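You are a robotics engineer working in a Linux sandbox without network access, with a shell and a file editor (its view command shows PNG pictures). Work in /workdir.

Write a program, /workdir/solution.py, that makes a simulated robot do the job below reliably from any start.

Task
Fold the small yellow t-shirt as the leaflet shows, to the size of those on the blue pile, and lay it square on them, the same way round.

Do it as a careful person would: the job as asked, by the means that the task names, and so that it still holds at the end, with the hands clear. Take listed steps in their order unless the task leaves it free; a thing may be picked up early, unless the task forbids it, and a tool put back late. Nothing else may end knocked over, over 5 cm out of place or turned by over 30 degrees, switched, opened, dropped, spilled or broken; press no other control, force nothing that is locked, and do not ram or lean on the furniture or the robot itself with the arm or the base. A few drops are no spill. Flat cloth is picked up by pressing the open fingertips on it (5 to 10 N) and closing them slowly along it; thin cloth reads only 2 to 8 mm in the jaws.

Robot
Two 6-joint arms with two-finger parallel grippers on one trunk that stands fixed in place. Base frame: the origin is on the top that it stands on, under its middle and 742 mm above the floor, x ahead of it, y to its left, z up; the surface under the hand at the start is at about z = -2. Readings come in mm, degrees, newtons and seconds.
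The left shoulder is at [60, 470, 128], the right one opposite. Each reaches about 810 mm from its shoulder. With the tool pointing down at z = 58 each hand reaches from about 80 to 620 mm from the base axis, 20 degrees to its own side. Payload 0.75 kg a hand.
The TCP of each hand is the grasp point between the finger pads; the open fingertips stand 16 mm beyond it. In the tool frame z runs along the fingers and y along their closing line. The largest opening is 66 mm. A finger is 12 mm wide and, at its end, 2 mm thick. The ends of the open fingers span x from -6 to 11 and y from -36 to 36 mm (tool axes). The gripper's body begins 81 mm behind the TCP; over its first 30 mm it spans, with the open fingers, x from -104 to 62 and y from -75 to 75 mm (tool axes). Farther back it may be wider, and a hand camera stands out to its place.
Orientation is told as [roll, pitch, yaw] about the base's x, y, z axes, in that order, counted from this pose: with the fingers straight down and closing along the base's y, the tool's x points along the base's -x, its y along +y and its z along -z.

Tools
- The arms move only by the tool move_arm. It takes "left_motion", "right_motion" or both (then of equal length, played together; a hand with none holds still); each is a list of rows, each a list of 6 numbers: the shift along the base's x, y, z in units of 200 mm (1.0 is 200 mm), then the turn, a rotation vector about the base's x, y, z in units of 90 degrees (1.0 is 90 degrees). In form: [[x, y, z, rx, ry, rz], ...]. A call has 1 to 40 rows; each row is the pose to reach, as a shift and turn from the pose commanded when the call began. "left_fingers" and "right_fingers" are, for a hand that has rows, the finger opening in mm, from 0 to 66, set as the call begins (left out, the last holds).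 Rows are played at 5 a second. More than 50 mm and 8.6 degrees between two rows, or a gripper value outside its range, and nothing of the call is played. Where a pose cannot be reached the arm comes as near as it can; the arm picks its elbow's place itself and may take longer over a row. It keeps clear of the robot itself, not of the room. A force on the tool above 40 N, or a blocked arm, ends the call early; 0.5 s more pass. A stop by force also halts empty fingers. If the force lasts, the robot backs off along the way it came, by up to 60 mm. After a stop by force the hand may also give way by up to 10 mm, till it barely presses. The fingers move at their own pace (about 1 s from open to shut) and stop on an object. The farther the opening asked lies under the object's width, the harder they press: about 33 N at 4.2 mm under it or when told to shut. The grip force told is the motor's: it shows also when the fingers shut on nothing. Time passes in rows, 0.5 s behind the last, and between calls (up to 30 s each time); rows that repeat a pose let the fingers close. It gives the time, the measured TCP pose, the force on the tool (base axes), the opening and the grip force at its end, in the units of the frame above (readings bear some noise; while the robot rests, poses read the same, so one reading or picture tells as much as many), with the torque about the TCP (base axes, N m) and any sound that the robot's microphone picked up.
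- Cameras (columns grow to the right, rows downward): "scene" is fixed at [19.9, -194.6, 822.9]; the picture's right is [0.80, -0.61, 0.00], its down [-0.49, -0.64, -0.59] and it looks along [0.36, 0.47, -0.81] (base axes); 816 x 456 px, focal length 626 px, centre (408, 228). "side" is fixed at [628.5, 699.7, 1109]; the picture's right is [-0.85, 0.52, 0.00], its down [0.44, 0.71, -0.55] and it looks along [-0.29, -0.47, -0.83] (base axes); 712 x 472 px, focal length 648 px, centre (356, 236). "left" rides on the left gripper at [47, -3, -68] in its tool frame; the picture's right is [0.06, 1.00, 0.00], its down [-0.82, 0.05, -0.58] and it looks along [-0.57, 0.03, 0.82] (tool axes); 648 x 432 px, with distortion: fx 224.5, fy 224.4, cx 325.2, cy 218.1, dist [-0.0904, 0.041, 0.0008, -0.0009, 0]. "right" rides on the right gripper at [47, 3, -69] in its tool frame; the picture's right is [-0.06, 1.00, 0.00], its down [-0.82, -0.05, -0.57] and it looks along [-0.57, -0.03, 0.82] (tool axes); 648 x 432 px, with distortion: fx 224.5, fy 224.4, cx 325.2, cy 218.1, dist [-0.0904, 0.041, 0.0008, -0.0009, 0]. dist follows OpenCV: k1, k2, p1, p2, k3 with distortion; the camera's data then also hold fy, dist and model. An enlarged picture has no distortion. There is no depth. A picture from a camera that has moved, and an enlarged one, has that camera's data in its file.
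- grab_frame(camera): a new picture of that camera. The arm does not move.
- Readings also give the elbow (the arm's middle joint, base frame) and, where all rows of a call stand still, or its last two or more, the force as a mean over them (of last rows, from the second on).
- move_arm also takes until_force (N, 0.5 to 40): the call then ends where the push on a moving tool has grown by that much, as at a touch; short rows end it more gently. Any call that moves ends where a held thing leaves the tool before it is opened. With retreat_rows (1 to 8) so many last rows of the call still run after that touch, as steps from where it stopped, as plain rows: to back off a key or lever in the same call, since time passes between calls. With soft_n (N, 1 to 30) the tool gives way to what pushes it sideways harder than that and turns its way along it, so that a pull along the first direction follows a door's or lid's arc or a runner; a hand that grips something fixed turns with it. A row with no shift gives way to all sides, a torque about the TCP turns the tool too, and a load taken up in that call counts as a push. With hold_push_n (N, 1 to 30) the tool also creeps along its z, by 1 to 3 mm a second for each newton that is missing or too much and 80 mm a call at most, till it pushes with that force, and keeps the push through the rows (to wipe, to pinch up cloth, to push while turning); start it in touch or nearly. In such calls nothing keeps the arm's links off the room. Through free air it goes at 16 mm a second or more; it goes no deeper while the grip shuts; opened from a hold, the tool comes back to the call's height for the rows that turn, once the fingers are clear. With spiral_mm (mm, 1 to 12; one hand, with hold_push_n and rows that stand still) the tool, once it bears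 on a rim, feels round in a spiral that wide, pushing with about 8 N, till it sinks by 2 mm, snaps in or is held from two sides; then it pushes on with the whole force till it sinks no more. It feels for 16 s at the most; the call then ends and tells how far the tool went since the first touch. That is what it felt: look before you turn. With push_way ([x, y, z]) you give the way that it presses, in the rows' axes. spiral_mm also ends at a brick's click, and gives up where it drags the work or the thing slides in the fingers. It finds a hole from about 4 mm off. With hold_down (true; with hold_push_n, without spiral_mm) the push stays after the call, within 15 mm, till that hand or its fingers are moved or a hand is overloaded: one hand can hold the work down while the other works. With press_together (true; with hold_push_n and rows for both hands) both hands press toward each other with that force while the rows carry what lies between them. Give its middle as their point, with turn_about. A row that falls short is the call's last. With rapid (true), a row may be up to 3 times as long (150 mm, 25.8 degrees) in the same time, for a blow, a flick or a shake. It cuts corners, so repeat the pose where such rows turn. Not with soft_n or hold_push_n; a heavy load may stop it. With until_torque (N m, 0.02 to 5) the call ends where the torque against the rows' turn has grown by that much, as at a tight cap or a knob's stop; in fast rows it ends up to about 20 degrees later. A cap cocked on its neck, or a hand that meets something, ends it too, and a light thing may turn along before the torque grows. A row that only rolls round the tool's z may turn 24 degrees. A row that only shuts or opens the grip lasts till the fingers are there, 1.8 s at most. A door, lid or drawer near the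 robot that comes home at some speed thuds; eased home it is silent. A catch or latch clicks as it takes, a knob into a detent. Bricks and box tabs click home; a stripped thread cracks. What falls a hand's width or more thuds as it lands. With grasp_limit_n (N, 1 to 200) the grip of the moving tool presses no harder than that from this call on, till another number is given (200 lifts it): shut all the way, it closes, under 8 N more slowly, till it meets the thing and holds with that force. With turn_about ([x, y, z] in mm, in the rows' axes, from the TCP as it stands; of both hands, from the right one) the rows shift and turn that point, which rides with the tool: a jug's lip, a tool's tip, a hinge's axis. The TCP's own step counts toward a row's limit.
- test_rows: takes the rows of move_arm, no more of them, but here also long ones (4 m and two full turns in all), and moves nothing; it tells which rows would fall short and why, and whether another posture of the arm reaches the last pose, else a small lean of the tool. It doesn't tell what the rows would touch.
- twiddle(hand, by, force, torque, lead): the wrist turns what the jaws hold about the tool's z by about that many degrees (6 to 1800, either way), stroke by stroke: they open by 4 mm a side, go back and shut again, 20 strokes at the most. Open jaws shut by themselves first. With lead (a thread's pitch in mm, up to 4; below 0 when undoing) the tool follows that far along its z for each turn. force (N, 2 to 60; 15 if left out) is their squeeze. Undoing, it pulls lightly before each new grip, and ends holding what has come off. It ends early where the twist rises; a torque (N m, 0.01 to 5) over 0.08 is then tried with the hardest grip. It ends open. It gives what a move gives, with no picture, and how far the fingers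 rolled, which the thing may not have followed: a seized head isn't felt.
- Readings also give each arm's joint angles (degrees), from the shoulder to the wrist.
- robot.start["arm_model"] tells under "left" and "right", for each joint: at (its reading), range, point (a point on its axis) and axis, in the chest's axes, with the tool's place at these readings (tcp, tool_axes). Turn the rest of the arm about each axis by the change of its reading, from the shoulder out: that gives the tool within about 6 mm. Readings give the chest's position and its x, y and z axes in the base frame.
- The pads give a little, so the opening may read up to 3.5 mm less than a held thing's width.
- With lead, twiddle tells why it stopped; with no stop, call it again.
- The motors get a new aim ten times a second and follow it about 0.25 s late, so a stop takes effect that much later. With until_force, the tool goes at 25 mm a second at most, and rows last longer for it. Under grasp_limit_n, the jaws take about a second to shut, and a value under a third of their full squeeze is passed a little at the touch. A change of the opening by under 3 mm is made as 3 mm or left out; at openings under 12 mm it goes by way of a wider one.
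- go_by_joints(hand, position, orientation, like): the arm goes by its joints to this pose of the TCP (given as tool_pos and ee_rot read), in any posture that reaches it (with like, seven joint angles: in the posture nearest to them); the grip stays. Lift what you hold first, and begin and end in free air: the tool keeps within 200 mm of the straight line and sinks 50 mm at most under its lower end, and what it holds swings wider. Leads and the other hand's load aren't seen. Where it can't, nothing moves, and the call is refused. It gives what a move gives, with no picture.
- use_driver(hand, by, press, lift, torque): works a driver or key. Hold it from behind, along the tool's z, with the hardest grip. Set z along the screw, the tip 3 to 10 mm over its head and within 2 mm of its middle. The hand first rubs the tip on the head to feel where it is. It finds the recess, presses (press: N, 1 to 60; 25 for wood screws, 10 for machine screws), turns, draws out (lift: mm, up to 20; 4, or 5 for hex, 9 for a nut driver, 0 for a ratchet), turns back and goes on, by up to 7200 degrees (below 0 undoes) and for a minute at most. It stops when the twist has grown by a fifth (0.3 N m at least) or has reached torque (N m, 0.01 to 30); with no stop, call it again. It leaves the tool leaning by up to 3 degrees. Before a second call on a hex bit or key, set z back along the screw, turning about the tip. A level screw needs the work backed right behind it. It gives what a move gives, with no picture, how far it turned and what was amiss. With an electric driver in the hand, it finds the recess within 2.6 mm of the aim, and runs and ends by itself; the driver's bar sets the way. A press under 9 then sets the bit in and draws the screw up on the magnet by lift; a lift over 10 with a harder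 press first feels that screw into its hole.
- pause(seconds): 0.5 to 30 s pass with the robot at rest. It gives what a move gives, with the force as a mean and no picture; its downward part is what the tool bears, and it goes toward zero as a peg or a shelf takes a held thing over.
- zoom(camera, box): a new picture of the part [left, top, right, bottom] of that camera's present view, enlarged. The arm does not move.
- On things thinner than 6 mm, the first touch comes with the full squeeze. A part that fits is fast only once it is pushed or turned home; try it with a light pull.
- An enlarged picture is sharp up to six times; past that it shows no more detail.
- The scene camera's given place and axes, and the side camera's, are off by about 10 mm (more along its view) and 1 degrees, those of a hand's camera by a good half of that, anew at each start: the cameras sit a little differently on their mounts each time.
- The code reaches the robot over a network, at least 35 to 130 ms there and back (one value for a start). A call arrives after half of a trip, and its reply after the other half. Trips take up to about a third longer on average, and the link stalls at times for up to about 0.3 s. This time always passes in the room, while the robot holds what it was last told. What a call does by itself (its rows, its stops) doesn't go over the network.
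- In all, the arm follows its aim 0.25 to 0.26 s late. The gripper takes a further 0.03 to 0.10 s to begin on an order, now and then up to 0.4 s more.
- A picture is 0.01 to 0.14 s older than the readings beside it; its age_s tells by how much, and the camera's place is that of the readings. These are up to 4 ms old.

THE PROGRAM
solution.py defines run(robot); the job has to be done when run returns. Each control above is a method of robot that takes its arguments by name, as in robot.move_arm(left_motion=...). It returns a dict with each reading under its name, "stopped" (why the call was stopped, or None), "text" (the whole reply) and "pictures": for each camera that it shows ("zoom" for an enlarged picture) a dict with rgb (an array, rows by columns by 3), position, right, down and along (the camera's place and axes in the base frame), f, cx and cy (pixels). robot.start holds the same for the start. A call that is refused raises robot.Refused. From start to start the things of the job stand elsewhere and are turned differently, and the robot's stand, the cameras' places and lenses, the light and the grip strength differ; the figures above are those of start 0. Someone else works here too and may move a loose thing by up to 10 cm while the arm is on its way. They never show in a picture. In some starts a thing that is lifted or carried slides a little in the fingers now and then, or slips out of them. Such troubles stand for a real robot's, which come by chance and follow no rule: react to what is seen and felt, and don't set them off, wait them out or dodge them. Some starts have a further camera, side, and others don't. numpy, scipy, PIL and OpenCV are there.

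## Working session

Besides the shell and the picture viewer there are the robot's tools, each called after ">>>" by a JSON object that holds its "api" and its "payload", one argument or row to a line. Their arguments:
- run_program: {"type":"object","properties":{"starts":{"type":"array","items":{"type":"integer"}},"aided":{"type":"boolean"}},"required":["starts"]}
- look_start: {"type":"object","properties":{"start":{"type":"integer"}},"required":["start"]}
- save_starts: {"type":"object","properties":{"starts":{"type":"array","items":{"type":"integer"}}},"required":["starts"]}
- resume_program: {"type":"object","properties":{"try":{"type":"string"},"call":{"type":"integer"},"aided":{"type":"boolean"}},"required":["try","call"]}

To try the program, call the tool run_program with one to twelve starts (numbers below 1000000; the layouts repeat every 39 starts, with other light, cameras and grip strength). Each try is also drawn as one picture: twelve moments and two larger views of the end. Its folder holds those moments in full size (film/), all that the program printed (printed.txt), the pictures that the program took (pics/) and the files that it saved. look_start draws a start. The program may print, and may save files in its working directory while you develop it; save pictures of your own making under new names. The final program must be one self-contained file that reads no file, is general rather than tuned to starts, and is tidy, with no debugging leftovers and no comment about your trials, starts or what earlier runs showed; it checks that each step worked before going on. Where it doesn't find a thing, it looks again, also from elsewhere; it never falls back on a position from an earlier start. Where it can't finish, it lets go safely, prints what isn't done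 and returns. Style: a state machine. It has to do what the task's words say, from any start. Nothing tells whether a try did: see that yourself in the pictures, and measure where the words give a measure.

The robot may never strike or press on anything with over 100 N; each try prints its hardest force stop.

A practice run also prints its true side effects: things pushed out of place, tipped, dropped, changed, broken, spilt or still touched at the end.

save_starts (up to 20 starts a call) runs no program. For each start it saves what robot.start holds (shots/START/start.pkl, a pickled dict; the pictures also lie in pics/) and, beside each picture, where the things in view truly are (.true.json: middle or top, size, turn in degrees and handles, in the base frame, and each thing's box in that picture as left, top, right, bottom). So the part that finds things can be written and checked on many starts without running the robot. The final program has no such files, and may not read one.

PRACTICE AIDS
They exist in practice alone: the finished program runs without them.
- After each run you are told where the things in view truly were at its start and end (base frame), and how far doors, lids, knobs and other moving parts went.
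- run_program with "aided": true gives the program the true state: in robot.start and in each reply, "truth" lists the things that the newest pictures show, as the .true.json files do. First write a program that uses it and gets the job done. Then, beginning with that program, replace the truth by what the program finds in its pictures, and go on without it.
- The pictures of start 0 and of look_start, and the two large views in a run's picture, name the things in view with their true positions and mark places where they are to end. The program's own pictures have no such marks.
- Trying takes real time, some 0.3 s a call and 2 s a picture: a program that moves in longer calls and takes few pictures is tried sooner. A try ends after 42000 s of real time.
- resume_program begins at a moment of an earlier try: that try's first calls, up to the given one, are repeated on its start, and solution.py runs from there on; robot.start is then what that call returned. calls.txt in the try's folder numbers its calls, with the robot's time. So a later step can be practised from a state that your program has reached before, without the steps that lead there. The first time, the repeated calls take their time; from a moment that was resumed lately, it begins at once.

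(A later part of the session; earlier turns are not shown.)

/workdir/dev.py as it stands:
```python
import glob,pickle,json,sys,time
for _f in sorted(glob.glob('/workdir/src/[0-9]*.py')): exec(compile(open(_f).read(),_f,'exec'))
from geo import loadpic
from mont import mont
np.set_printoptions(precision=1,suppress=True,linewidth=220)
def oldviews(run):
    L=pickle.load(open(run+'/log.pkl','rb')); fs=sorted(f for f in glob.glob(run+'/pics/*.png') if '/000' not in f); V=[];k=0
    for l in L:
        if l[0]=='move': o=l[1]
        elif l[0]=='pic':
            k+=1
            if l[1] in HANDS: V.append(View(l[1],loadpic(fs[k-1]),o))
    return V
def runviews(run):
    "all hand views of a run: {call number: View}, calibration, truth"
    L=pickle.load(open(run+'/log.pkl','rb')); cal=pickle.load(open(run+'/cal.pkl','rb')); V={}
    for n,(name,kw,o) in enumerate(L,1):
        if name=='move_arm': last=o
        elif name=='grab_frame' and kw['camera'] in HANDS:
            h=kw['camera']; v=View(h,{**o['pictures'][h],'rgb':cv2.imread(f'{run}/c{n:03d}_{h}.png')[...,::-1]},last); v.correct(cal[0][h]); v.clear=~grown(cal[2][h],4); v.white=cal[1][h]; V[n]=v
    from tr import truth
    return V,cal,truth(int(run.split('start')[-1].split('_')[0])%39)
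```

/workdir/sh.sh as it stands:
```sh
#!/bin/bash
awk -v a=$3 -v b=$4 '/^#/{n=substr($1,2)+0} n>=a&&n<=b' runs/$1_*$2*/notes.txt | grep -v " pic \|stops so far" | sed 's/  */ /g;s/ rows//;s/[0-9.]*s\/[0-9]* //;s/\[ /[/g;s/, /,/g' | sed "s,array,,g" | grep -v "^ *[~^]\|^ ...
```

View /workdir/v/b.png

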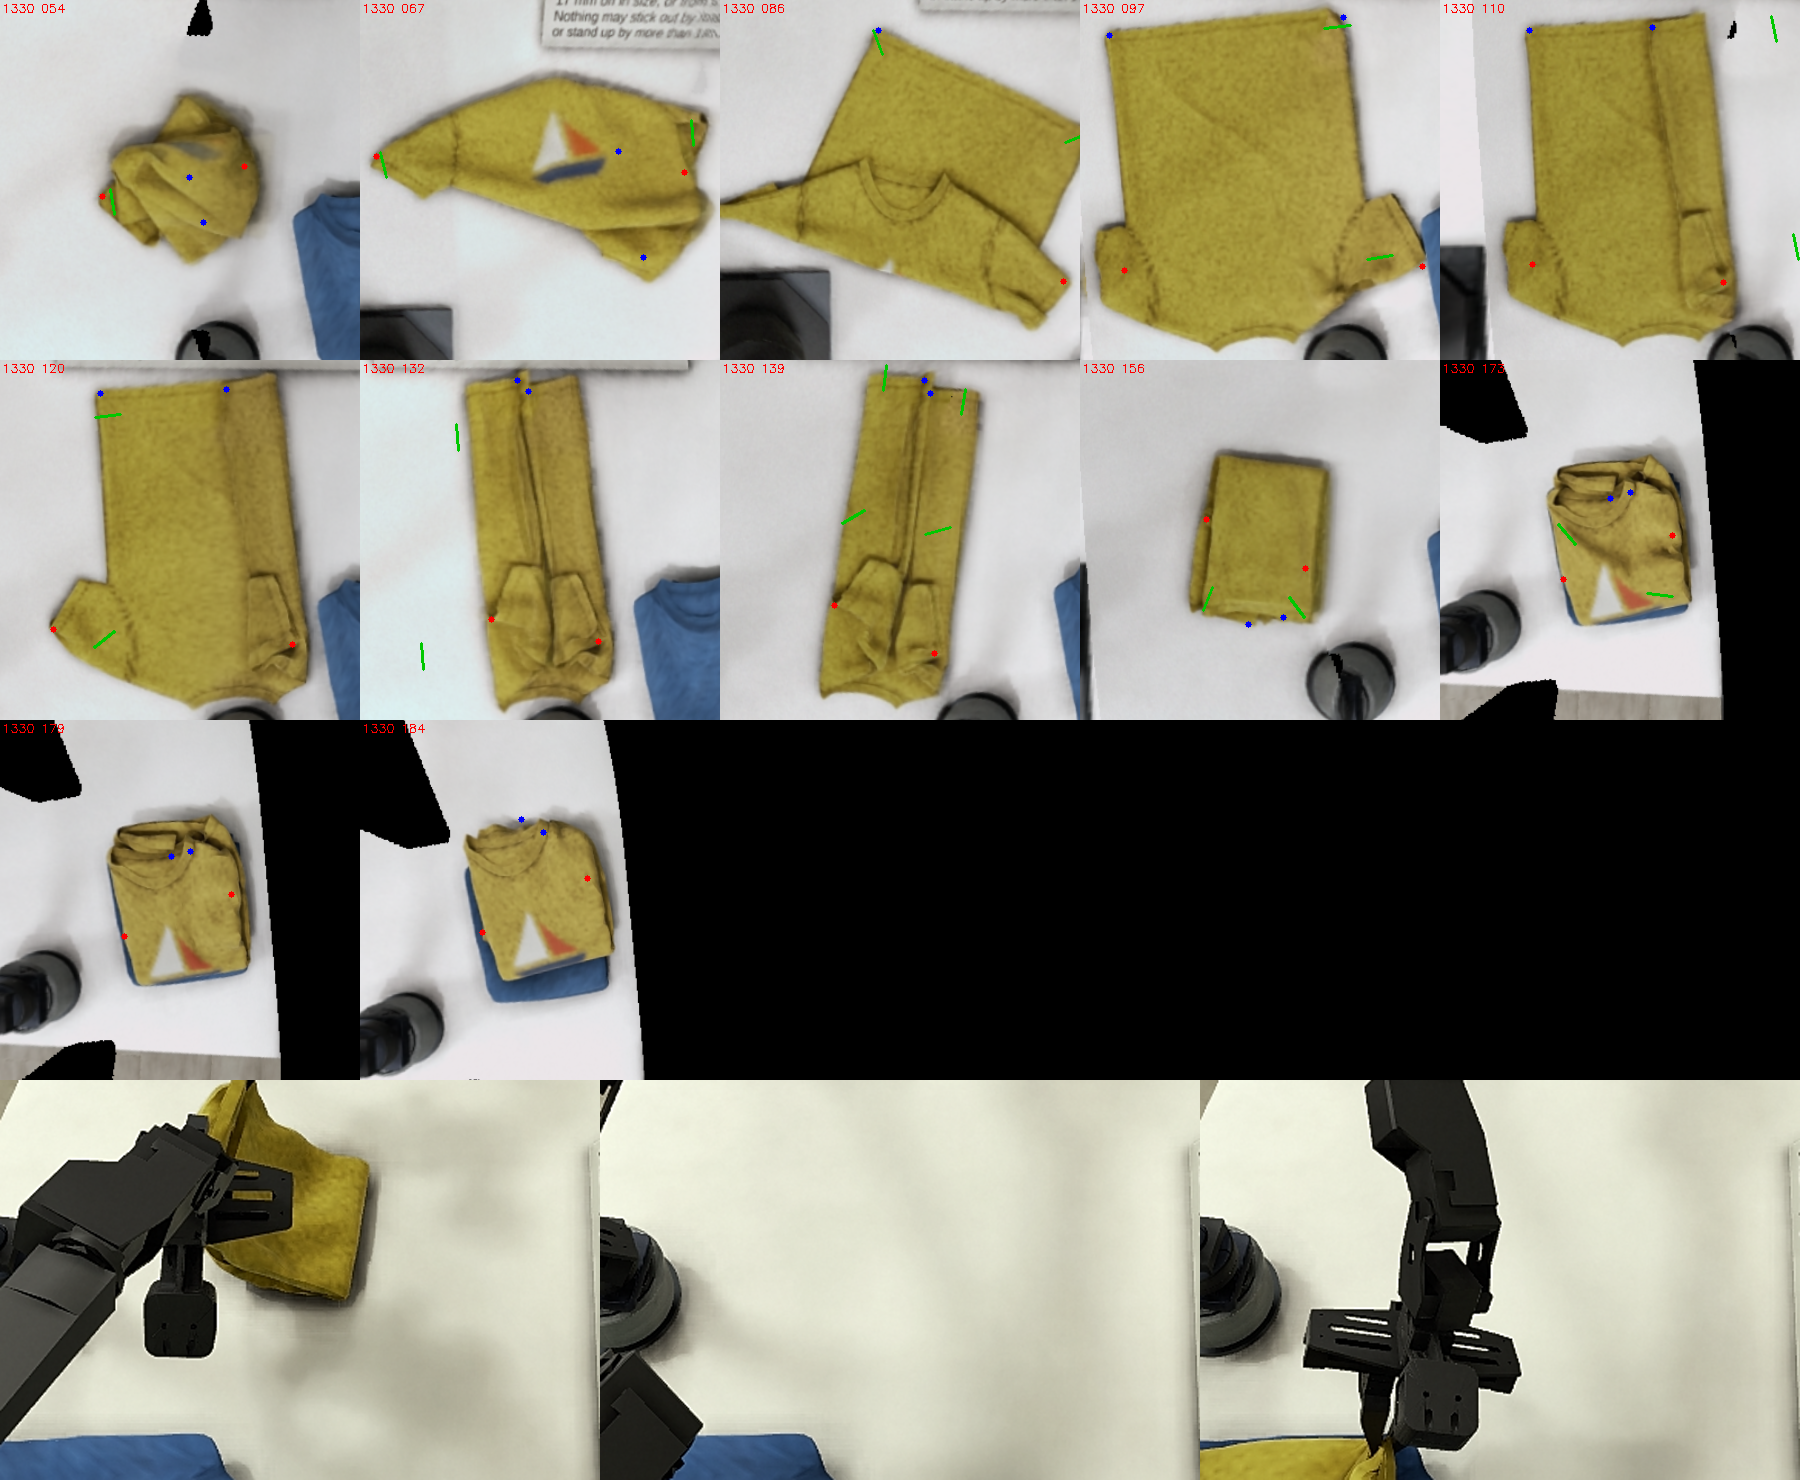

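View /workdir/v/a.png

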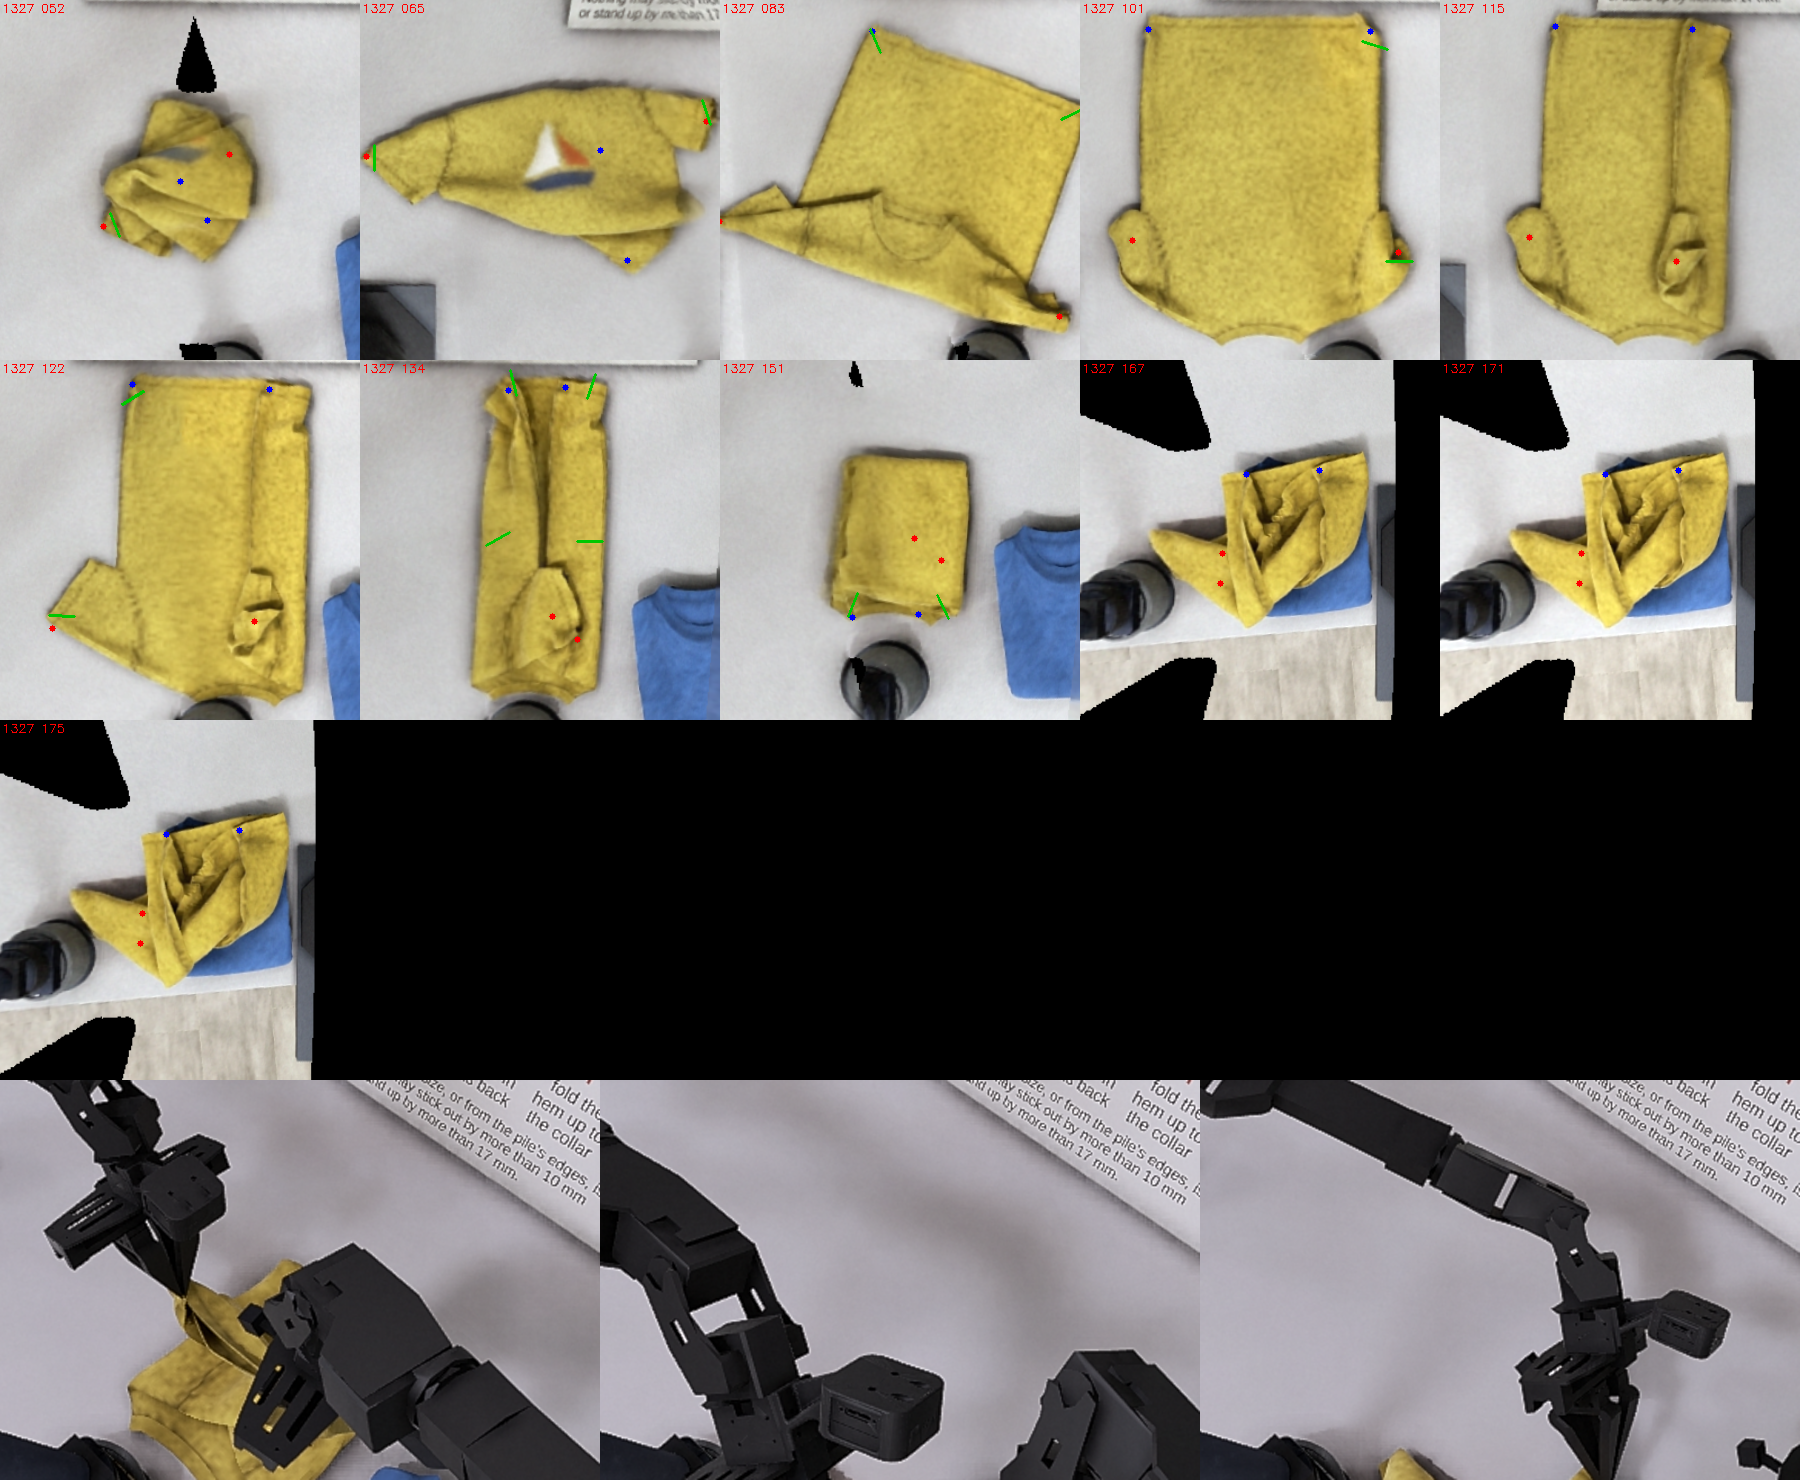

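```bash
cd /workdir && G=1 T=1 W=340 O=v/a.png python3 crop.py 021 5 370 1330/150-190 1338/150-200 1347/192-213 1346/187-216 1350/182-203 1342/138-160; ./sh.sh 021 1330 157 184
```

```text
#157 10 l:[119 188 43] F[0.6 0.4 1.4] w53.6/0 r:[118 53 30] F[0.7 1.3 0.7] w53.9/0 
#158 4 l:[116 187 3] F[0.1 -0.7 3.3] w53.8/0 r:[112 64 -3] F[-0.2 -2.8 6.4] w53.9/0 
#159 1 l:[116 187 1] F[-0.2 4. 11. ] w53.8/0 
#160 1 l:[118 185 2] F[0.6 -0.6 8.8] w7.1/15 r:[113 65 -1] F[1.7 3.6 7.4] w5.6/19 
#161 6 l:[176 183 96] F[-0.8 -5.7 -2.2] w6.0/13 r:[169 47 89] F[0.2 4.8 -1.6] w5.0/17 
 tools (([-7,-33,-94]),([99,-13,-3])) (([-5,42,-90]),([99,12,0]))
 truth own [[144,138,89],[152,74,98],[182,53,46],[218,195,19]] neck [161.0,151.0,104.0] open 0.17 top 125.0 {}
#163 19 l:[-13 -167 220] F[0.8 0.6 -2. ] w5.3/27 r:[17 -295 239] F[-0.2 5.1 -0.1] w4.8/16 
#164 1 r:[13 -298 236] F[0.8 6.9 2.1] w4.8/17 
 tools (([-35,-64,-67]),([81,12,-55])) (([-70,-31,-63]),([58,23,-77]))
 truth own [[-21,-220,230],[-2,-274,241],[6,-304,179],[-9,-162,124]] neck [-6.0,-199.0,235.0] open 0.08 top 255.0 {}
#166 17 l:[164 -145 46] F[-1.4 -4.3 7.8] w5.5/27 r:[189 -272 66] F[-2.6 2.3 1.5] w4.4/27 
#167 1 l:[167 -144 47] F[-3.4 0.1 2.6] w5.5/27 r:[192 -270 59] F[-2.6 0.5 1.4] w4.4/27 
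#168 1 l:[176 -143 50] F[-2.8 1.6 0.6] w5.4/27 
 tools (([-20,-50,-83]),([94,13,-31])) (([-54,-9,-83]),([82,12,-54]))
 truth own [[165,-200,62],[187,-247,65],[140,-284,50],[85,-139,41]] neck [178.0,-175.0,69.0] open 0.21 top 97.0 {}
#170 1 l:[180 -142 50] F[-0.6 -0.5 0.7] w16.4/0 r:[193 -271 58] F[-1.3 -1.5 0.7] w16.4/0 
#171 5 l:[236 -132 106] F[-1.6 3.8 -2.1] w65.8/0 r:[247 -263 121] F[0. 0.6 -0.4] w65.8/0 
BLOCK packet [301.3 106.2] 172.9 [216.1 162.7 4.8 5.3]
#172 11 l:[289 415 261] F[2.2 -0.4 1.6] w65.8/0 r:[129 -227 340] F[0.7 0. -1.2] w65.8/0 
 truth own [[190,-201,49],[197,-228,50],[140,-284,51],[82,-139,43]] neck [197.0,-180.0,46.0] open 0.24 top 90.0 {}
BLOCK laid [14.1 -9.6] 2.0 [210.3 171.8 3.5 8.3]
NOTE blue [([123,-211,24],-83),([125,-213,3],-85)]
NOTE t1
#174 11 l:[130 -152 74] F[0.7 -1. 1.7] w35.8/0 r:[73 -281 83] F[-0.8 0.7 1.5] w35.8/0 
#175 4 l:[136 -161 44] F[-1.1 3.6 18. ] w35.5/0 r:[77 -278 47] F[-2.2 -4.5 21.6] w35.9/0 
#176 4 l:[133 -151 43] F[1.6 -6.5 10.2] w35.8/0 r:[66 -276 47] F[7.4 -2.2 9.9] w35.8/0 
#177 2 l:[126 -144 88] F[-0.7 3.3 -1.3] w35.8/0 r:[59 -277 106] F[0.9 -0.2 -2.1] w35.8/0 
#178 10 l:[292 424 265] F[2.5 -1. 2.5] w65.8/0 r:[125 -230 341] F[-1.3 -1.6 -3.2] w65.8/0 
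 truth own [[192,-203,50],[199,-229,50],[141,-284,51],[85,-141,43]] neck [198.0,-181.0,46.0] open 0.25 top 80.0 {}
BLOCK laid [11.3 -11.2] 1.6 [212.9 169.7 3.3 7.3]
NOTE blue [([123,-211,24],-83),([125,-213,3],-85)]
NOTE t2
#180 10 l:[174 -148 81] F[-0.1 -1.3 1.1] w29.8/0 r:[195 -278 87] F[0.4 0.6 0.1] w29.8/0 
#181 8 l:[208 -148 43] F[-3.5 4.5 7.1] w29.6/0 r:[245 -263 44] F[-7.7 -2.4 17.5] w29.4/0 
#182 6 l:[258 -138 65] F[-3.4 4.1 -1. ] w29.8/0 r:[292 -260 66] F[0.2 0. -1. ] w29.8/0 
#183 9 l:[290 412 260] F[3.2 -0.3 2.1] w65.8/0 r:[129 -226 333] F[-0.5 0.1 -1.4] w65.8/0 
 truth own [[299,-186,18],[281,-216,46],[220,-275,50],[148,-135,46]] neck [272.0,-168.0,45.0] open 0.24 top 76.0 {}
BLOCK laid [78.5 -20.3] 4.5 [204.3 172.5 2.7 6.9]
NOTE blue [([161,-205,24],-82),([162,-209,3],-84)]
```

View /workdir/v/a.png

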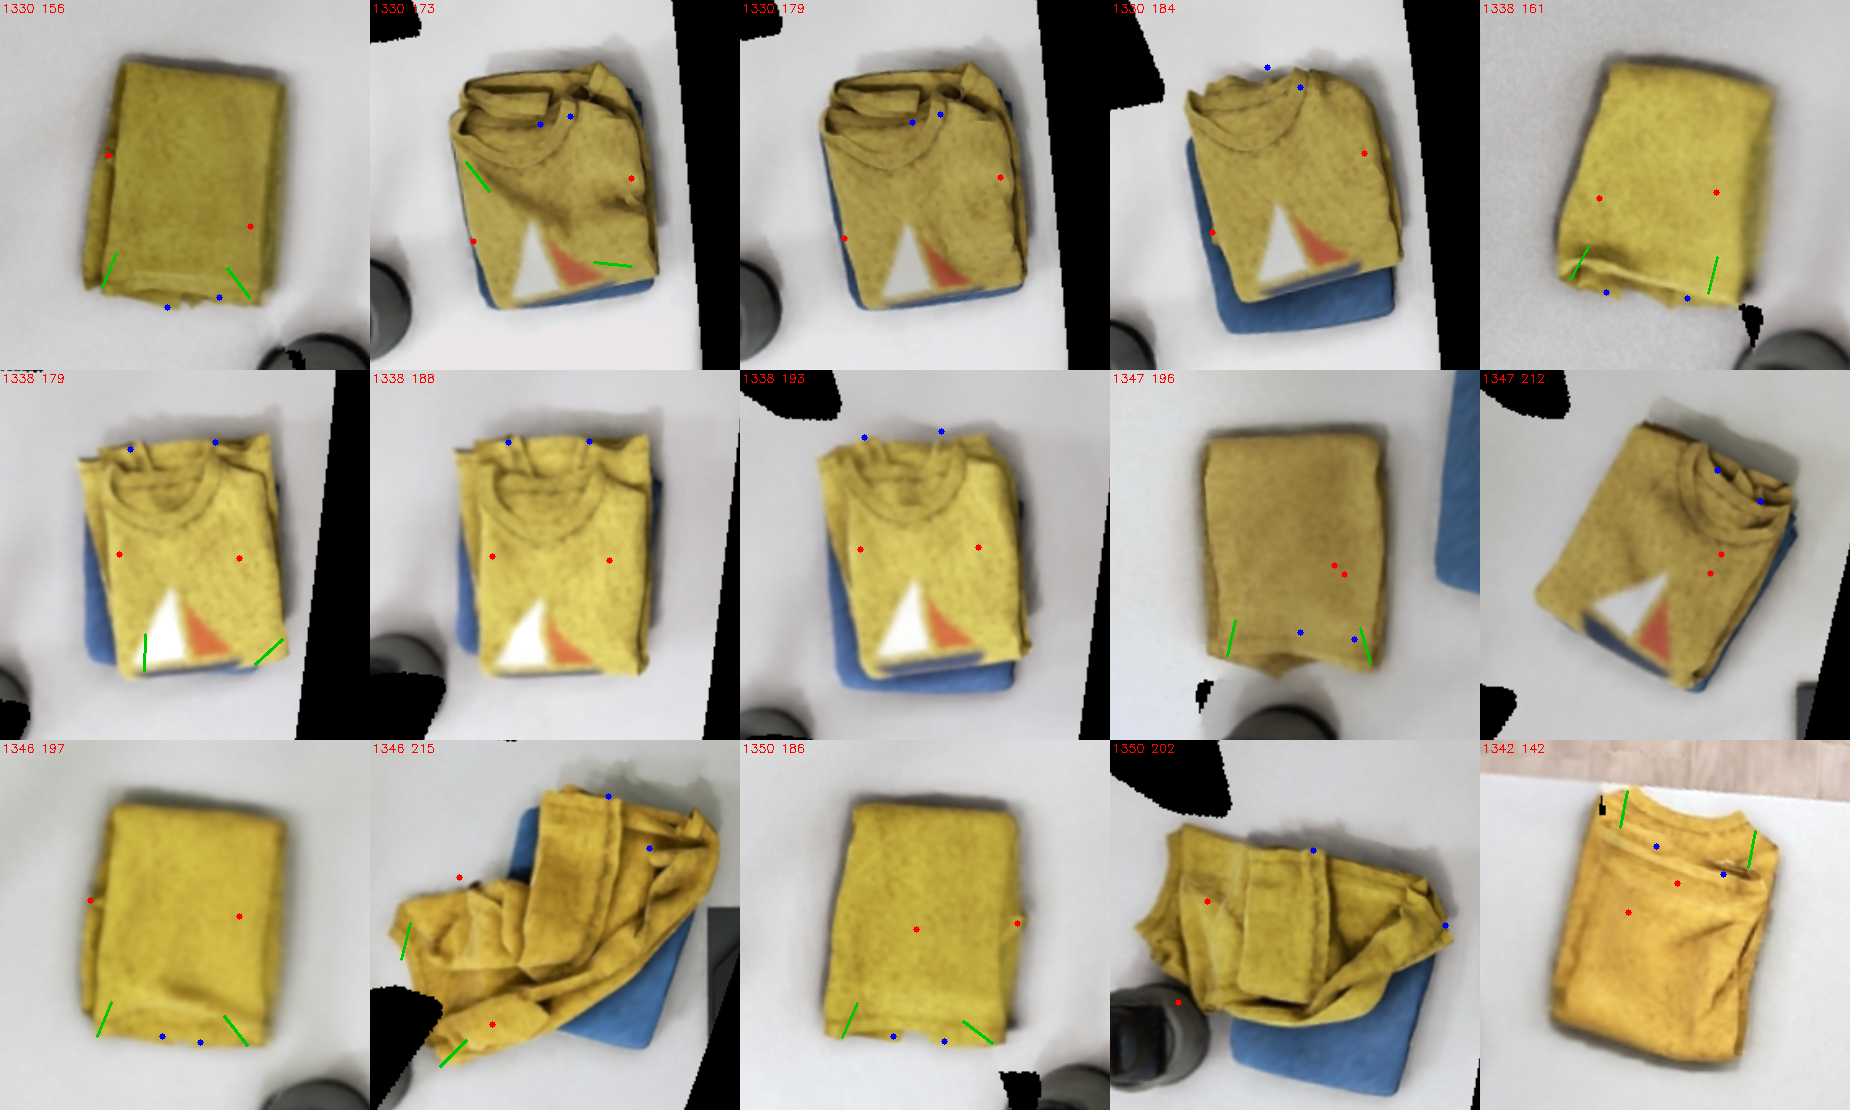

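```bash
cd /workdir && G=1 T=1 W=640 O=v/a.png python3 crop.py 021 6 310 1326/0-999 1337/0-999 1332/0-145; grep -h "blocked" runs/021_start1328/notes.txt runs/021_start1332/notes.txt | cut -c1-330; ./sh.sh 021 1328 130 139;  ./sh.sh 021 1332 206 214; ./sh.sh 021 1342 143 156; ./sh.sh 021 1347 197 215
```

```text
#139 187.0s/1591 rows 5 l:[ 63 -59  18] F[-1.3  4.1  0.4] w49.7/0 r:[398 -68  19] F[2.6 3.8 0.3] w50.4/0 stopped in row 4 (left hand): the arm was blocked (arm near the robot'
TROUBLE fold_side stopped in row 4 (left hand): the arm was blocked (arm near the robot's body); the commanded pose is now the measured one 
#214 339.4s/2799 rows 5 l:[ 82 181  39] F[-0.5  0.4  1.1] w49.6/0 r:[68 35 35] F[1.7 1.6 0.9] w49.4/0 stopped in row 4 (right hand): the arm was blocked (hand on the robot'
TROUBLE fold_hem stopped in row 4 (right hand): the arm was blocked (hand on the robot's body); the commanded pose is now the measured one 
#130 9 l:[58 -142 43] F[0.7 -1.2 1.1] w31.9/0 r:[332 -293 40] F[0.4 -0.1 1.1] w31.9/0 
#131 4 l:[57 -149 1] F[1.8 -0.8 5.7] w32.2/0 r:[345 -289 1] F[0.3 -0.1 1.8] w31.9/0 
#132 1 r:[345 -289 -1] F[-0.1 -0.4 4. ] w31.9/0 
#133 1 r:[346 -288 -2] F[-1.2 -0.3 12.4] w31.9/1 
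#134 1 l:[54 -148 2] F[0.1 -5.3 6.3] w3.6/7 r:[344 -291 -1] F[0.5 -1.4 6.3] w3.6/4 
#135 16 l:[73 -63 28] F[0.8 -3.5 -0.7] w3.6/8 r:[389 -93 21] F[-3.7 -3.4 0.2] w3.1/3 
#136 1 l:[73 -70 32] F[-0.4 4.5 0.9] w3.6/7 r:[395 -84 15] F[-4.3 -5. 0. ] w3.4/3 
#137 1 l:[71 -73 27] F[-0.9 4.6 1.1] w3.6/7 
 tools (([-48,-28,-82]),([-52,84,1])) (([-8,-29,-95]),([-21,-92,30]))
#138 1 l:[71 -73 27] F[0. 2.5 -0.1] w15.6/0 r:[396 -83 15] F[0.3 1. -0.1] w16.3/0 
#139 5 l:[63 -59 18] F[-1.3 4.1 0.4] w49.7/0 r:[398 -68 19] F[2.6 3.8 0.3] w50.4/0 stopped in row 4 (left hand): the arm was blocked (arm ne
TROUBLE fold_side stopped in row 4 (left hand): the arm was blocked (arm near the robot's body); the commanded pose is now the measured one 
#206 12 l:[454 138 42] F[0.5 -0.1 2. ] w31.6/0 r:[438 15 50] F[0.3 0.5 0.7] w31.6/0 
#207 4 l:[458 134 1] F[2.1 0.9 13.2] w31.9/2 r:[446 23 8] F[0.7 0. 2.7] w31.7/0 
#208 1 r:[447 25 7] F[-0.1 -0.1 5.4] w31.7/0 
#209 1 l:[457 133 1] F[3.7 -3.6 6.1] w4.0/9 r:[447 25 5] F[-0.4 -1.3 6.9] w1.7/33 
#210 22 l:[96 178 52] F[0.6 -0.8 0.9] w3.6/8 r:[76 28 42] F[-0.2 -3.8 0.3] w1.4/33 
#211 1 l:[97 174 43] F[-0.2 -0.8 1.5] w3.6/8 r:[77 36 38] F[-1.1 -4.3 0.1] w1.4/32 
#212 1 l:[98 173 37] F[-0.6 -0.6 1.8] w3.6/8 
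 tools (([27,-19,-94]),([94,-10,30])) (([-30,8,-94]),([94,13,-29]))
#213 1 l:[99 173 37] F[-0.9 -0.8 1.4] w15.6/0 r:[78 36 38] F[-0.9 -1.3 -1.1] w15.5/0 
#214 5 l:[82 181 39] F[-0.5 0.4 1.1] w49.6/0 r:[68 35 35] F[1.7 1.6 0.9] w49.4/0 stopped in row 4 (right hand): the arm was blocked (hand on
BLOCK strip [469.1 72. ] 173.0 [429.8 159.7 49.5 13.5]
TROUBLE fold_hem stopped in row 4 (right hand): the arm was blocked (hand on the robot's body); the commanded pose is now the measured one 
#143 11 l:[410 -22 24] F[1.3 -1.4 1.3] w53.9/0 r:[377 -154 35] F[0.6 1.1 1.9] w53.8/0 
#144 4 l:[411 -29 -15] F[0.8 -0.5 5.2] w54.0/1 r:[379 -154 -4] F[-1.3 -0.1 7.4] w53.5/0 
#145 1 l:[409 -33 -12] F[0. -0.6 10.7] w6.6/17 r:[379 -154 -6] F[-0.8 -0.6 9.9] w3.0/27 
#146 4 l:[344 -6 87] F[3.4 -4.5 -0.7] w4.8/27 r:[319 -147 96] F[-0.5 0.3 -1.5] w2.8/28 
 tools (([-35,-49,-79]),([-93,18,30])) (([-22,38,-89]),([-92,19,32]))
 truth own [[315,-114,102],[337,-56,97],[317,-80,72],[306,-40,40]] neck [347.0,-73.0,106.0] open 0.19 top 116.0 {}
#148 19 l:[297 226 236] F[2.7 -1.9 0.8] w4.8/26 r:[230 110 241] F[-0.3 -5.6 -2.6] w2.8/27 
#149 1 l:[293 227 234] F[2.3 0.3 0.9] w4.8/27 r:[230 116 242] F[-0.5 -6.7 -2.4] w2.8/27 
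 tools (([11,-73,-67]),([-73,39,-55])) (([67,29,-67]),([-73,39,-55]))
 truth own [[230,126,186],[273,187,240],[224,164,182],[223,194,135]] neck [270.0,174.0,256.0] open 0.1 top 266.0 {}
#151 20 l:[130 334 62] F[0.6 -1. 2. ] w4.7/27 r:[54 207 46] F[1.1 3.4 3.5] w2.9/27 
#152 1 l:[127 331 54] F[0.9 0. 3.3] w4.7/27 
 tools (([-30,-1,-95]),([-84,47,26])) (([9,62,-77]),([-83,47,28]))
 truth own [[112,171,37],[95,285,51],[112,209,39],[137,230,49]] neck [102.0,262.0,57.0] open 0.21 top 80.0 {}
#154 1 l:[126 331 54] F[-0.2 0. 0.5] w43.7/0 r:[53 207 45] F[-0.1 2.1 0.5] w44.2/0 
#155 13 l:[105 344 46] F[2.4 -1.7 4.9] w43.8/0 r:[36 212 45] F[0.3 -5.2 0.5] w44.3/0 
 !! right hand out of reach,approached as far as the arm can: row 3 (row 3: the arm would meet the robot's body; short by 12.0 mm and 0.0 de
BLOCK packet [197.9 -55. ] -11.9 [234.4 178.9 4.1 5.6]
TROUBLE carry_to_pile the left hand did not get there 
#156 1 l:[104 344 46] F[2.4 -1.8 1.2] w29.9/0 r:[35 212 44] F[0.1 -4.9 -0.4] w30.2/0 
#197 10 l:[117 44 41] F[0.3 0.2 1.6] w53.8/0 r:[110 -80 39] F[0.3 0.3 0.2] w53.8/0 
#198 4 l:[114 39 2] F[-0.5 6.4 15.7] w53.9/0 r:[110 -78 -3] F[-1. 0.2 3.3] w53.8/0 
#199 1 r:[110 -78 -4] F[0.3 -2.3 7.1] w53.8/0 
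#200 1 l:[114 38 3] F[1.7 -3.6 8.3] w8.2/20 r:[110 -76 -3] F[1.1 4.1 8.5] w6.7/20 
#201 5 l:[170 49 101] F[-0.3 -4.8 -1.9] w7.7/19 r:[175 -83 93] F[-0.1 4.2 -1. ] w5.4/33 
 tools (([2,-43,-89]),([-99,-3,-1])) (([-2,29,-95]),([99,3,-2]))
 truth own [[171,-9,96],[171,-69,103],[186,-47,38],[191,-52,57]] neck [165.0,-46.0,100.0] open 0.17 top 129.0 {}
#203 17 l:[148 -160 235] F[-2.1 2.3 -2.7] w7.3/18 r:[131 -294 226] F[3.3 4.9 0. ] w5.3/33 
#204 1 l:[149 -166 236] F[-2.6 3.7 -2.7] w7.2/17 r:[127 -296 224] F[2.6 2.9 0. ] w5.3/33 
 tools (([-49,-61,-61]),([-82,10,55])) (([-68,44,-58]),([60,-10,-78]))
 truth own [[141,-220,232],[137,-278,236],[118,-256,167],[129,-264,182]] neck [133.0,-255.0,237.0] open 0.08 top 258.0 {}
#206 19 l:[331 -193 57] F[0.7 -3.8 2.3] w7.2/17 r:[305 -326 53] F[-3.4 0.7 -0.1] w5.4/33 
#207 1 l:[334 -196 60] F[-4.7 4.5 2.2] w7.2/18 r:[312 -324 49] F[-3.7 1. 1. ] w5.4/33 
 tools (([-12,-79,-59]),([-98,14,0])) (([-53,24,-80]),([80,-13,-57]))
 truth own [[319,-251,58],[319,-305,58],[258,-285,48],[277,-288,41]] neck [313.0,-286.0,60.0] open 0.21 top 82.0 {}
#209 1 l:[337 -195 60] F[0.2 0.7 0.9] w44.2/0 r:[313 -325 48] F[-3. -0.9 0.8] w44.4/0 
#210 13 l:[433 -204 69] F[1.1 -2.7 -1.3] w44.2/0 r:[413 -341 88] F[-1.6 -0.1 -1.8] w44.4/0 
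BLOCK packet [303.9 -9.9] -178.6 [222.4 165.9 2.9 3. ]
#211 11 l:[287 415 269] F[2.1 -0.7 1. ] w66.0/0 r:[267 -257 337] F[0.4 0.1 -2.2] w66.0/0 
 truth own [[378,-280,46],[350,-320,45],[284,-274,49],[301,-284,42]] neck [359.0,-302.0,51.0] open 0.25 top 72.0 {}
BLOCK laid [50.3 49.3] -20.6 [212.8 174.9 1.8 6.4]
NOTE blue [([303,-239,22],-117),([296,-241,1],-120)]
NOTE t3
#213 10 l:[253 -142 47] F[-0.5 2.8 7.8] w35.9/0 r:[196 -252 81] F[0.6 -0.7 1.9] w36.0/0 
#214 4 l:[259 -157 46] F[-5.7 13.7 25.7] w35.2/0 r:[199 -244 41] F[0.5 -0.5 6.7] w36.0/0 
TROUBLE t3 the left hand did not get there 
#215 1 l:[262 -157 46] F[-3.1 10.7 24.8] w29.6/0 r:[200 -245 41] F[1.7 -0.6 6.8] w30.4/2 
```

View /workdir/v/a.png

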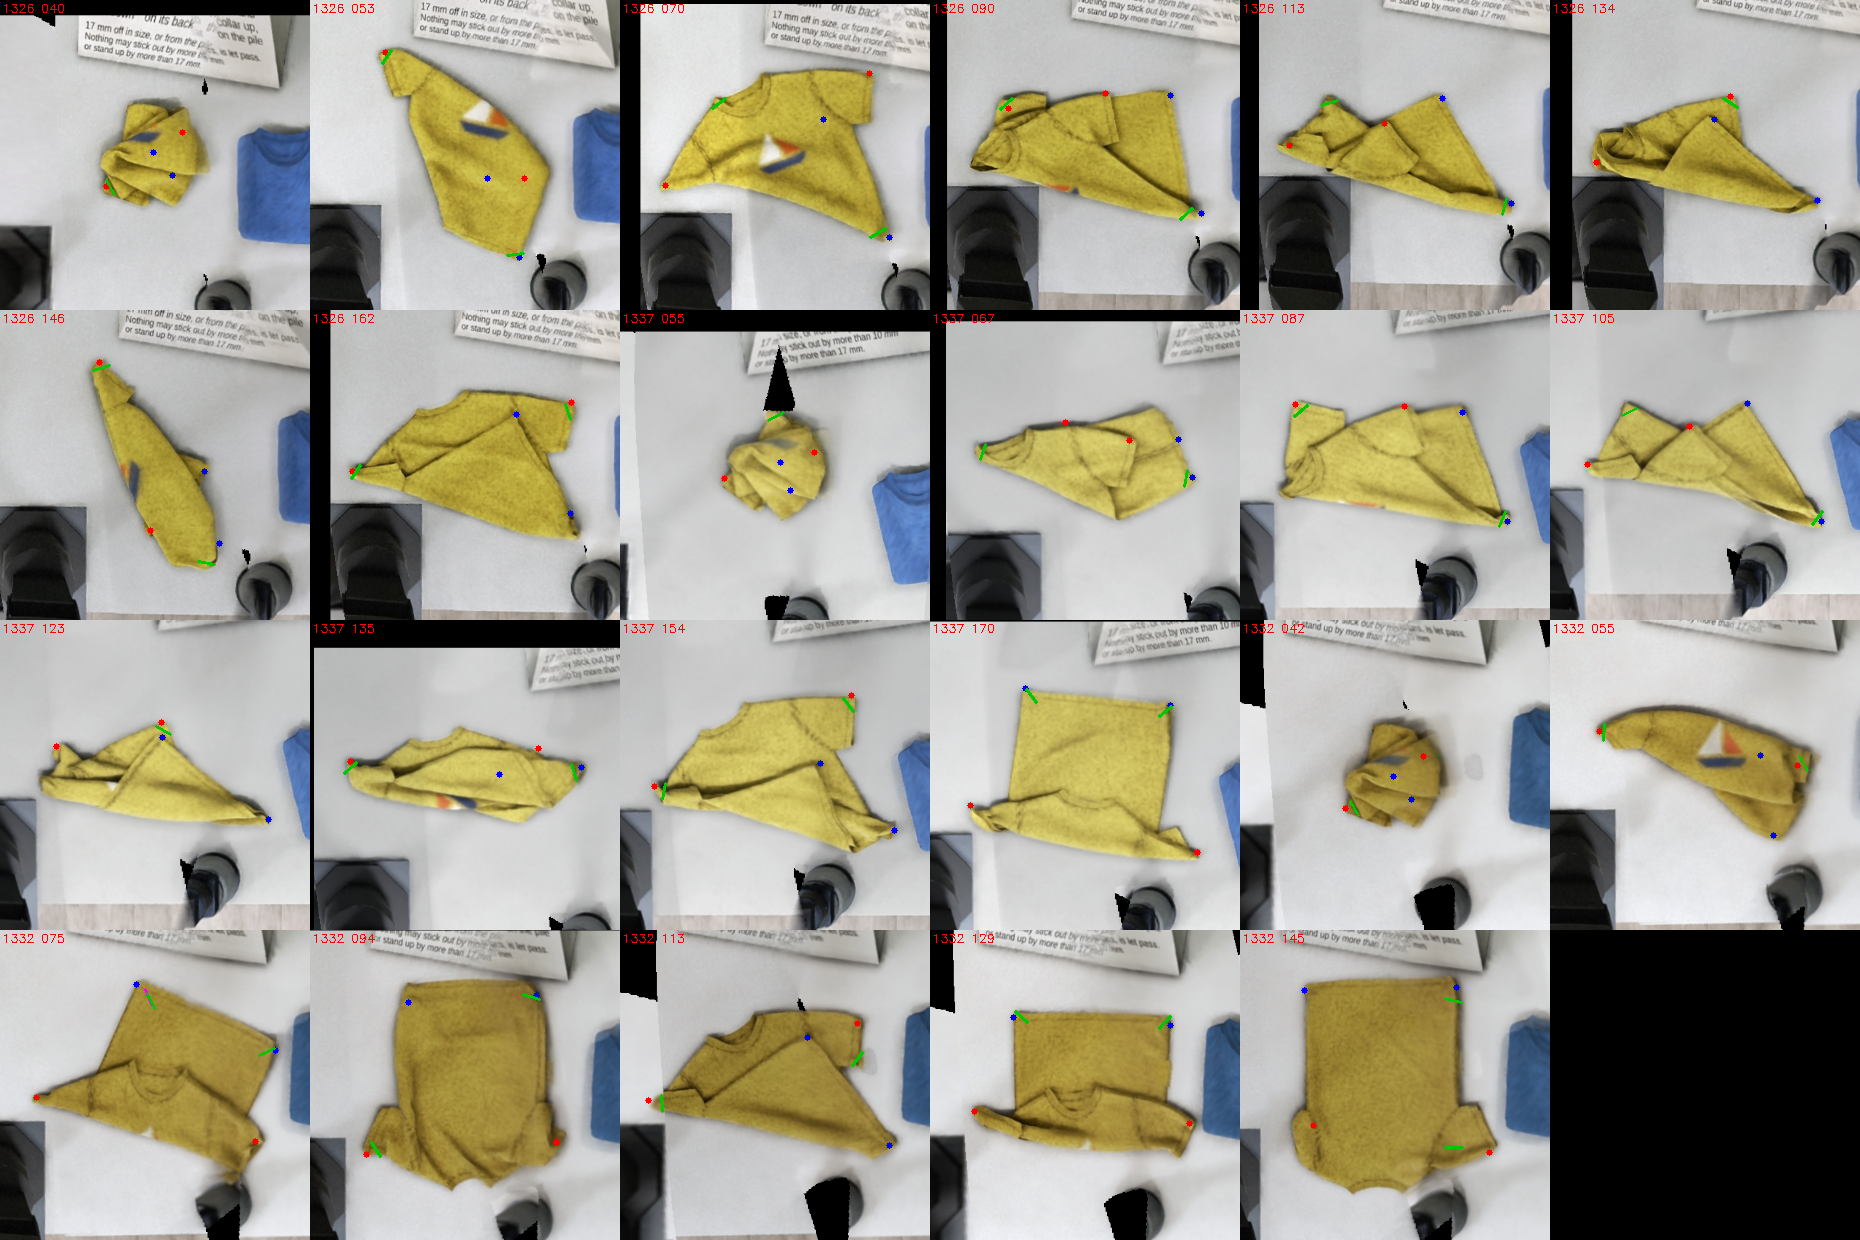

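```bash
cd /workdir && cat > zo.py <<'E'
# zo.py cols size file... : raw pictures cropped about the yellow shirt
import sys,cv2,numpy as np,glob,os
cols,px=int(sys.argv[1]),int(sys.argv[2]); ims=[]
for pat in sys.argv[3:]:
  for f in sorted(glob.glob(pat if os.path.exists(pat) else 'runs/%s_start%s/c%s*.png'%tuple(pat.split('/')))):
    a=cv2.imread(f); h=cv2.cvtColor(cv2.blur(a,(3,3)),cv2.COLOR_BGR2HSV); m=np.uint8((h[...,0]>14)&(h[...,0]<34)&(h[...,1]>120)&(h[...,2]>50)); m=cv2.morphologyEx(m,cv2.MORPH_OPEN,np.ones((5,5)))
    if not m.any(): continue
    x,y,w,hh=cv2.boundingRect(m); r=max(w,hh)*.62+8; M=np.array([[px/2/r,0,px/2-px/2/r*(x+w/2)],[0,px/2/r,px/2-px/2/r*(y+hh/2)]])
    b=cv2.warpAffine(a,M,(px,px),flags=cv2.INTER_CUBIC); cv2.putText(b,f[5:-4].replace('_start',' '),(2,12),0,.4,(0,0,255),1); ims.append(b)
while len(ims)%cols: ims.append(ims[0]*0)
cv2.imwrite('v/a.png',np.vstack([np.hstack(ims[i:i+cols]) for i in range(0,len(ims),cols)]))
E
grep -B3 "BLOCK laid" runs/020*/notes.txt | grep " pic " | cut -c1-60; ls runs/021_start1347 runs/021_start1347/film | head -80 | tr '\n' ' '
```

```text
runs/020_start1288/notes.txt-#254 pic right
runs/020_start1291/notes.txt-#308 pic right
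runs/020_start1293/notes.txt-#281 pic right
runs/020_start1310/notes.txt-#246 pic right
runs/020_start1320/notes.txt-#310 pic right
runs/020_start1323/notes.txt-#202 pic right
runs/021_start1347: c002_left.png c003_right.png c005_left.png c006_right.png c008_left.png c009_right.png c011_left.png c012_right.png c014_left.png c015_right.png c017_left.png c018_right.png c020_left.png c021_right.png c023_left.png c024_right.png c026_right.png c044_left.png c045_right.png c047_left.png c048_right.png c050_left.png c051_right.png c053_left.png c054_right.png c063_left.png c064_right.png c066_left.png c067_right.png c086_left.png c087_right.png c089_left.png c090_right.png c106_left.png c107_right.png c109_left.png c110_right.png c121_left.png c122_right.png c124_left.png c125_right.png c136_left.png c137_right.png c150_left.png c151_right.png c157_left.png c158_right.png c169_left.png c170_right.png c179_left.png c180_right.png c193_right.png c195_left.png c196_right.png c202_scene.png c205_scene.png c208_scene.png c212_right.png c219_right.png c223_right.png c225_left.png c226_right.png c228_left.png c229_right.png c231_left.png c232_right.png c241_left.png c242_right.png c244_left.png c245_right.png c247_left.png c248_right.png cal.pkl calls.txt film film.png log.pkl notes.txt o054.pkl 
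```

```bash
cd /workdir && python3 zo.py 4 460 021/1330/173 021/1330/184 021/1338/179 021/1347/208 021/1347/212 021/1342/153 021/1342/16 020/1323/202 020/1288/254 020/1310/246; grep -h "truth" runs/021_start1338/notes.txt | tail -n 7 | cut -c1-170
```

```text
  truth own [[91, 174, 5], [85, 100, 8], [177, 181, 9], [183, 73, 21]] neck [94.0, 160.0, 1.0] open 0.24 top 40.0 {}
  truth own [[162, 172, 128], [135, 83, 114], [186, 178, 44], [192, 72, 44]] neck [149.0, 148.0, 109.0] open 0.17 top 137.0 {}
  truth own [[52, -161, 263], [43, -249, 261], [30, -155, 172], [44, -262, 162]] neck [25.0, -186.0, 248.0] open 0.07 top 270.0 {}
  truth own [[229, -166, 85], [238, -255, 83], [168, -160, 54], [164, -270, 50]] neck [230.0, -192.0, 77.0] open 0.22 top 95.0 {}
  truth own [[263, -170, 65], [270, -248, 52], [167, -160, 57], [163, -270, 50]] neck [245.0, -192.0, 54.0] open 0.25 top 80.0 {}
  truth own [[241, -137, 64], [242, -211, 52], [137, -122, 60], [133, -230, 50]] neck [210.0, -164.0, 49.0] open 0.26 top 79.0 {}
  truth own [[314, -125, 55], [320, -196, 36], [211, -122, 57], [213, -230, 51]] neck [291.0, -159.0, 52.0] open 0.25 top 77.0 {}
```

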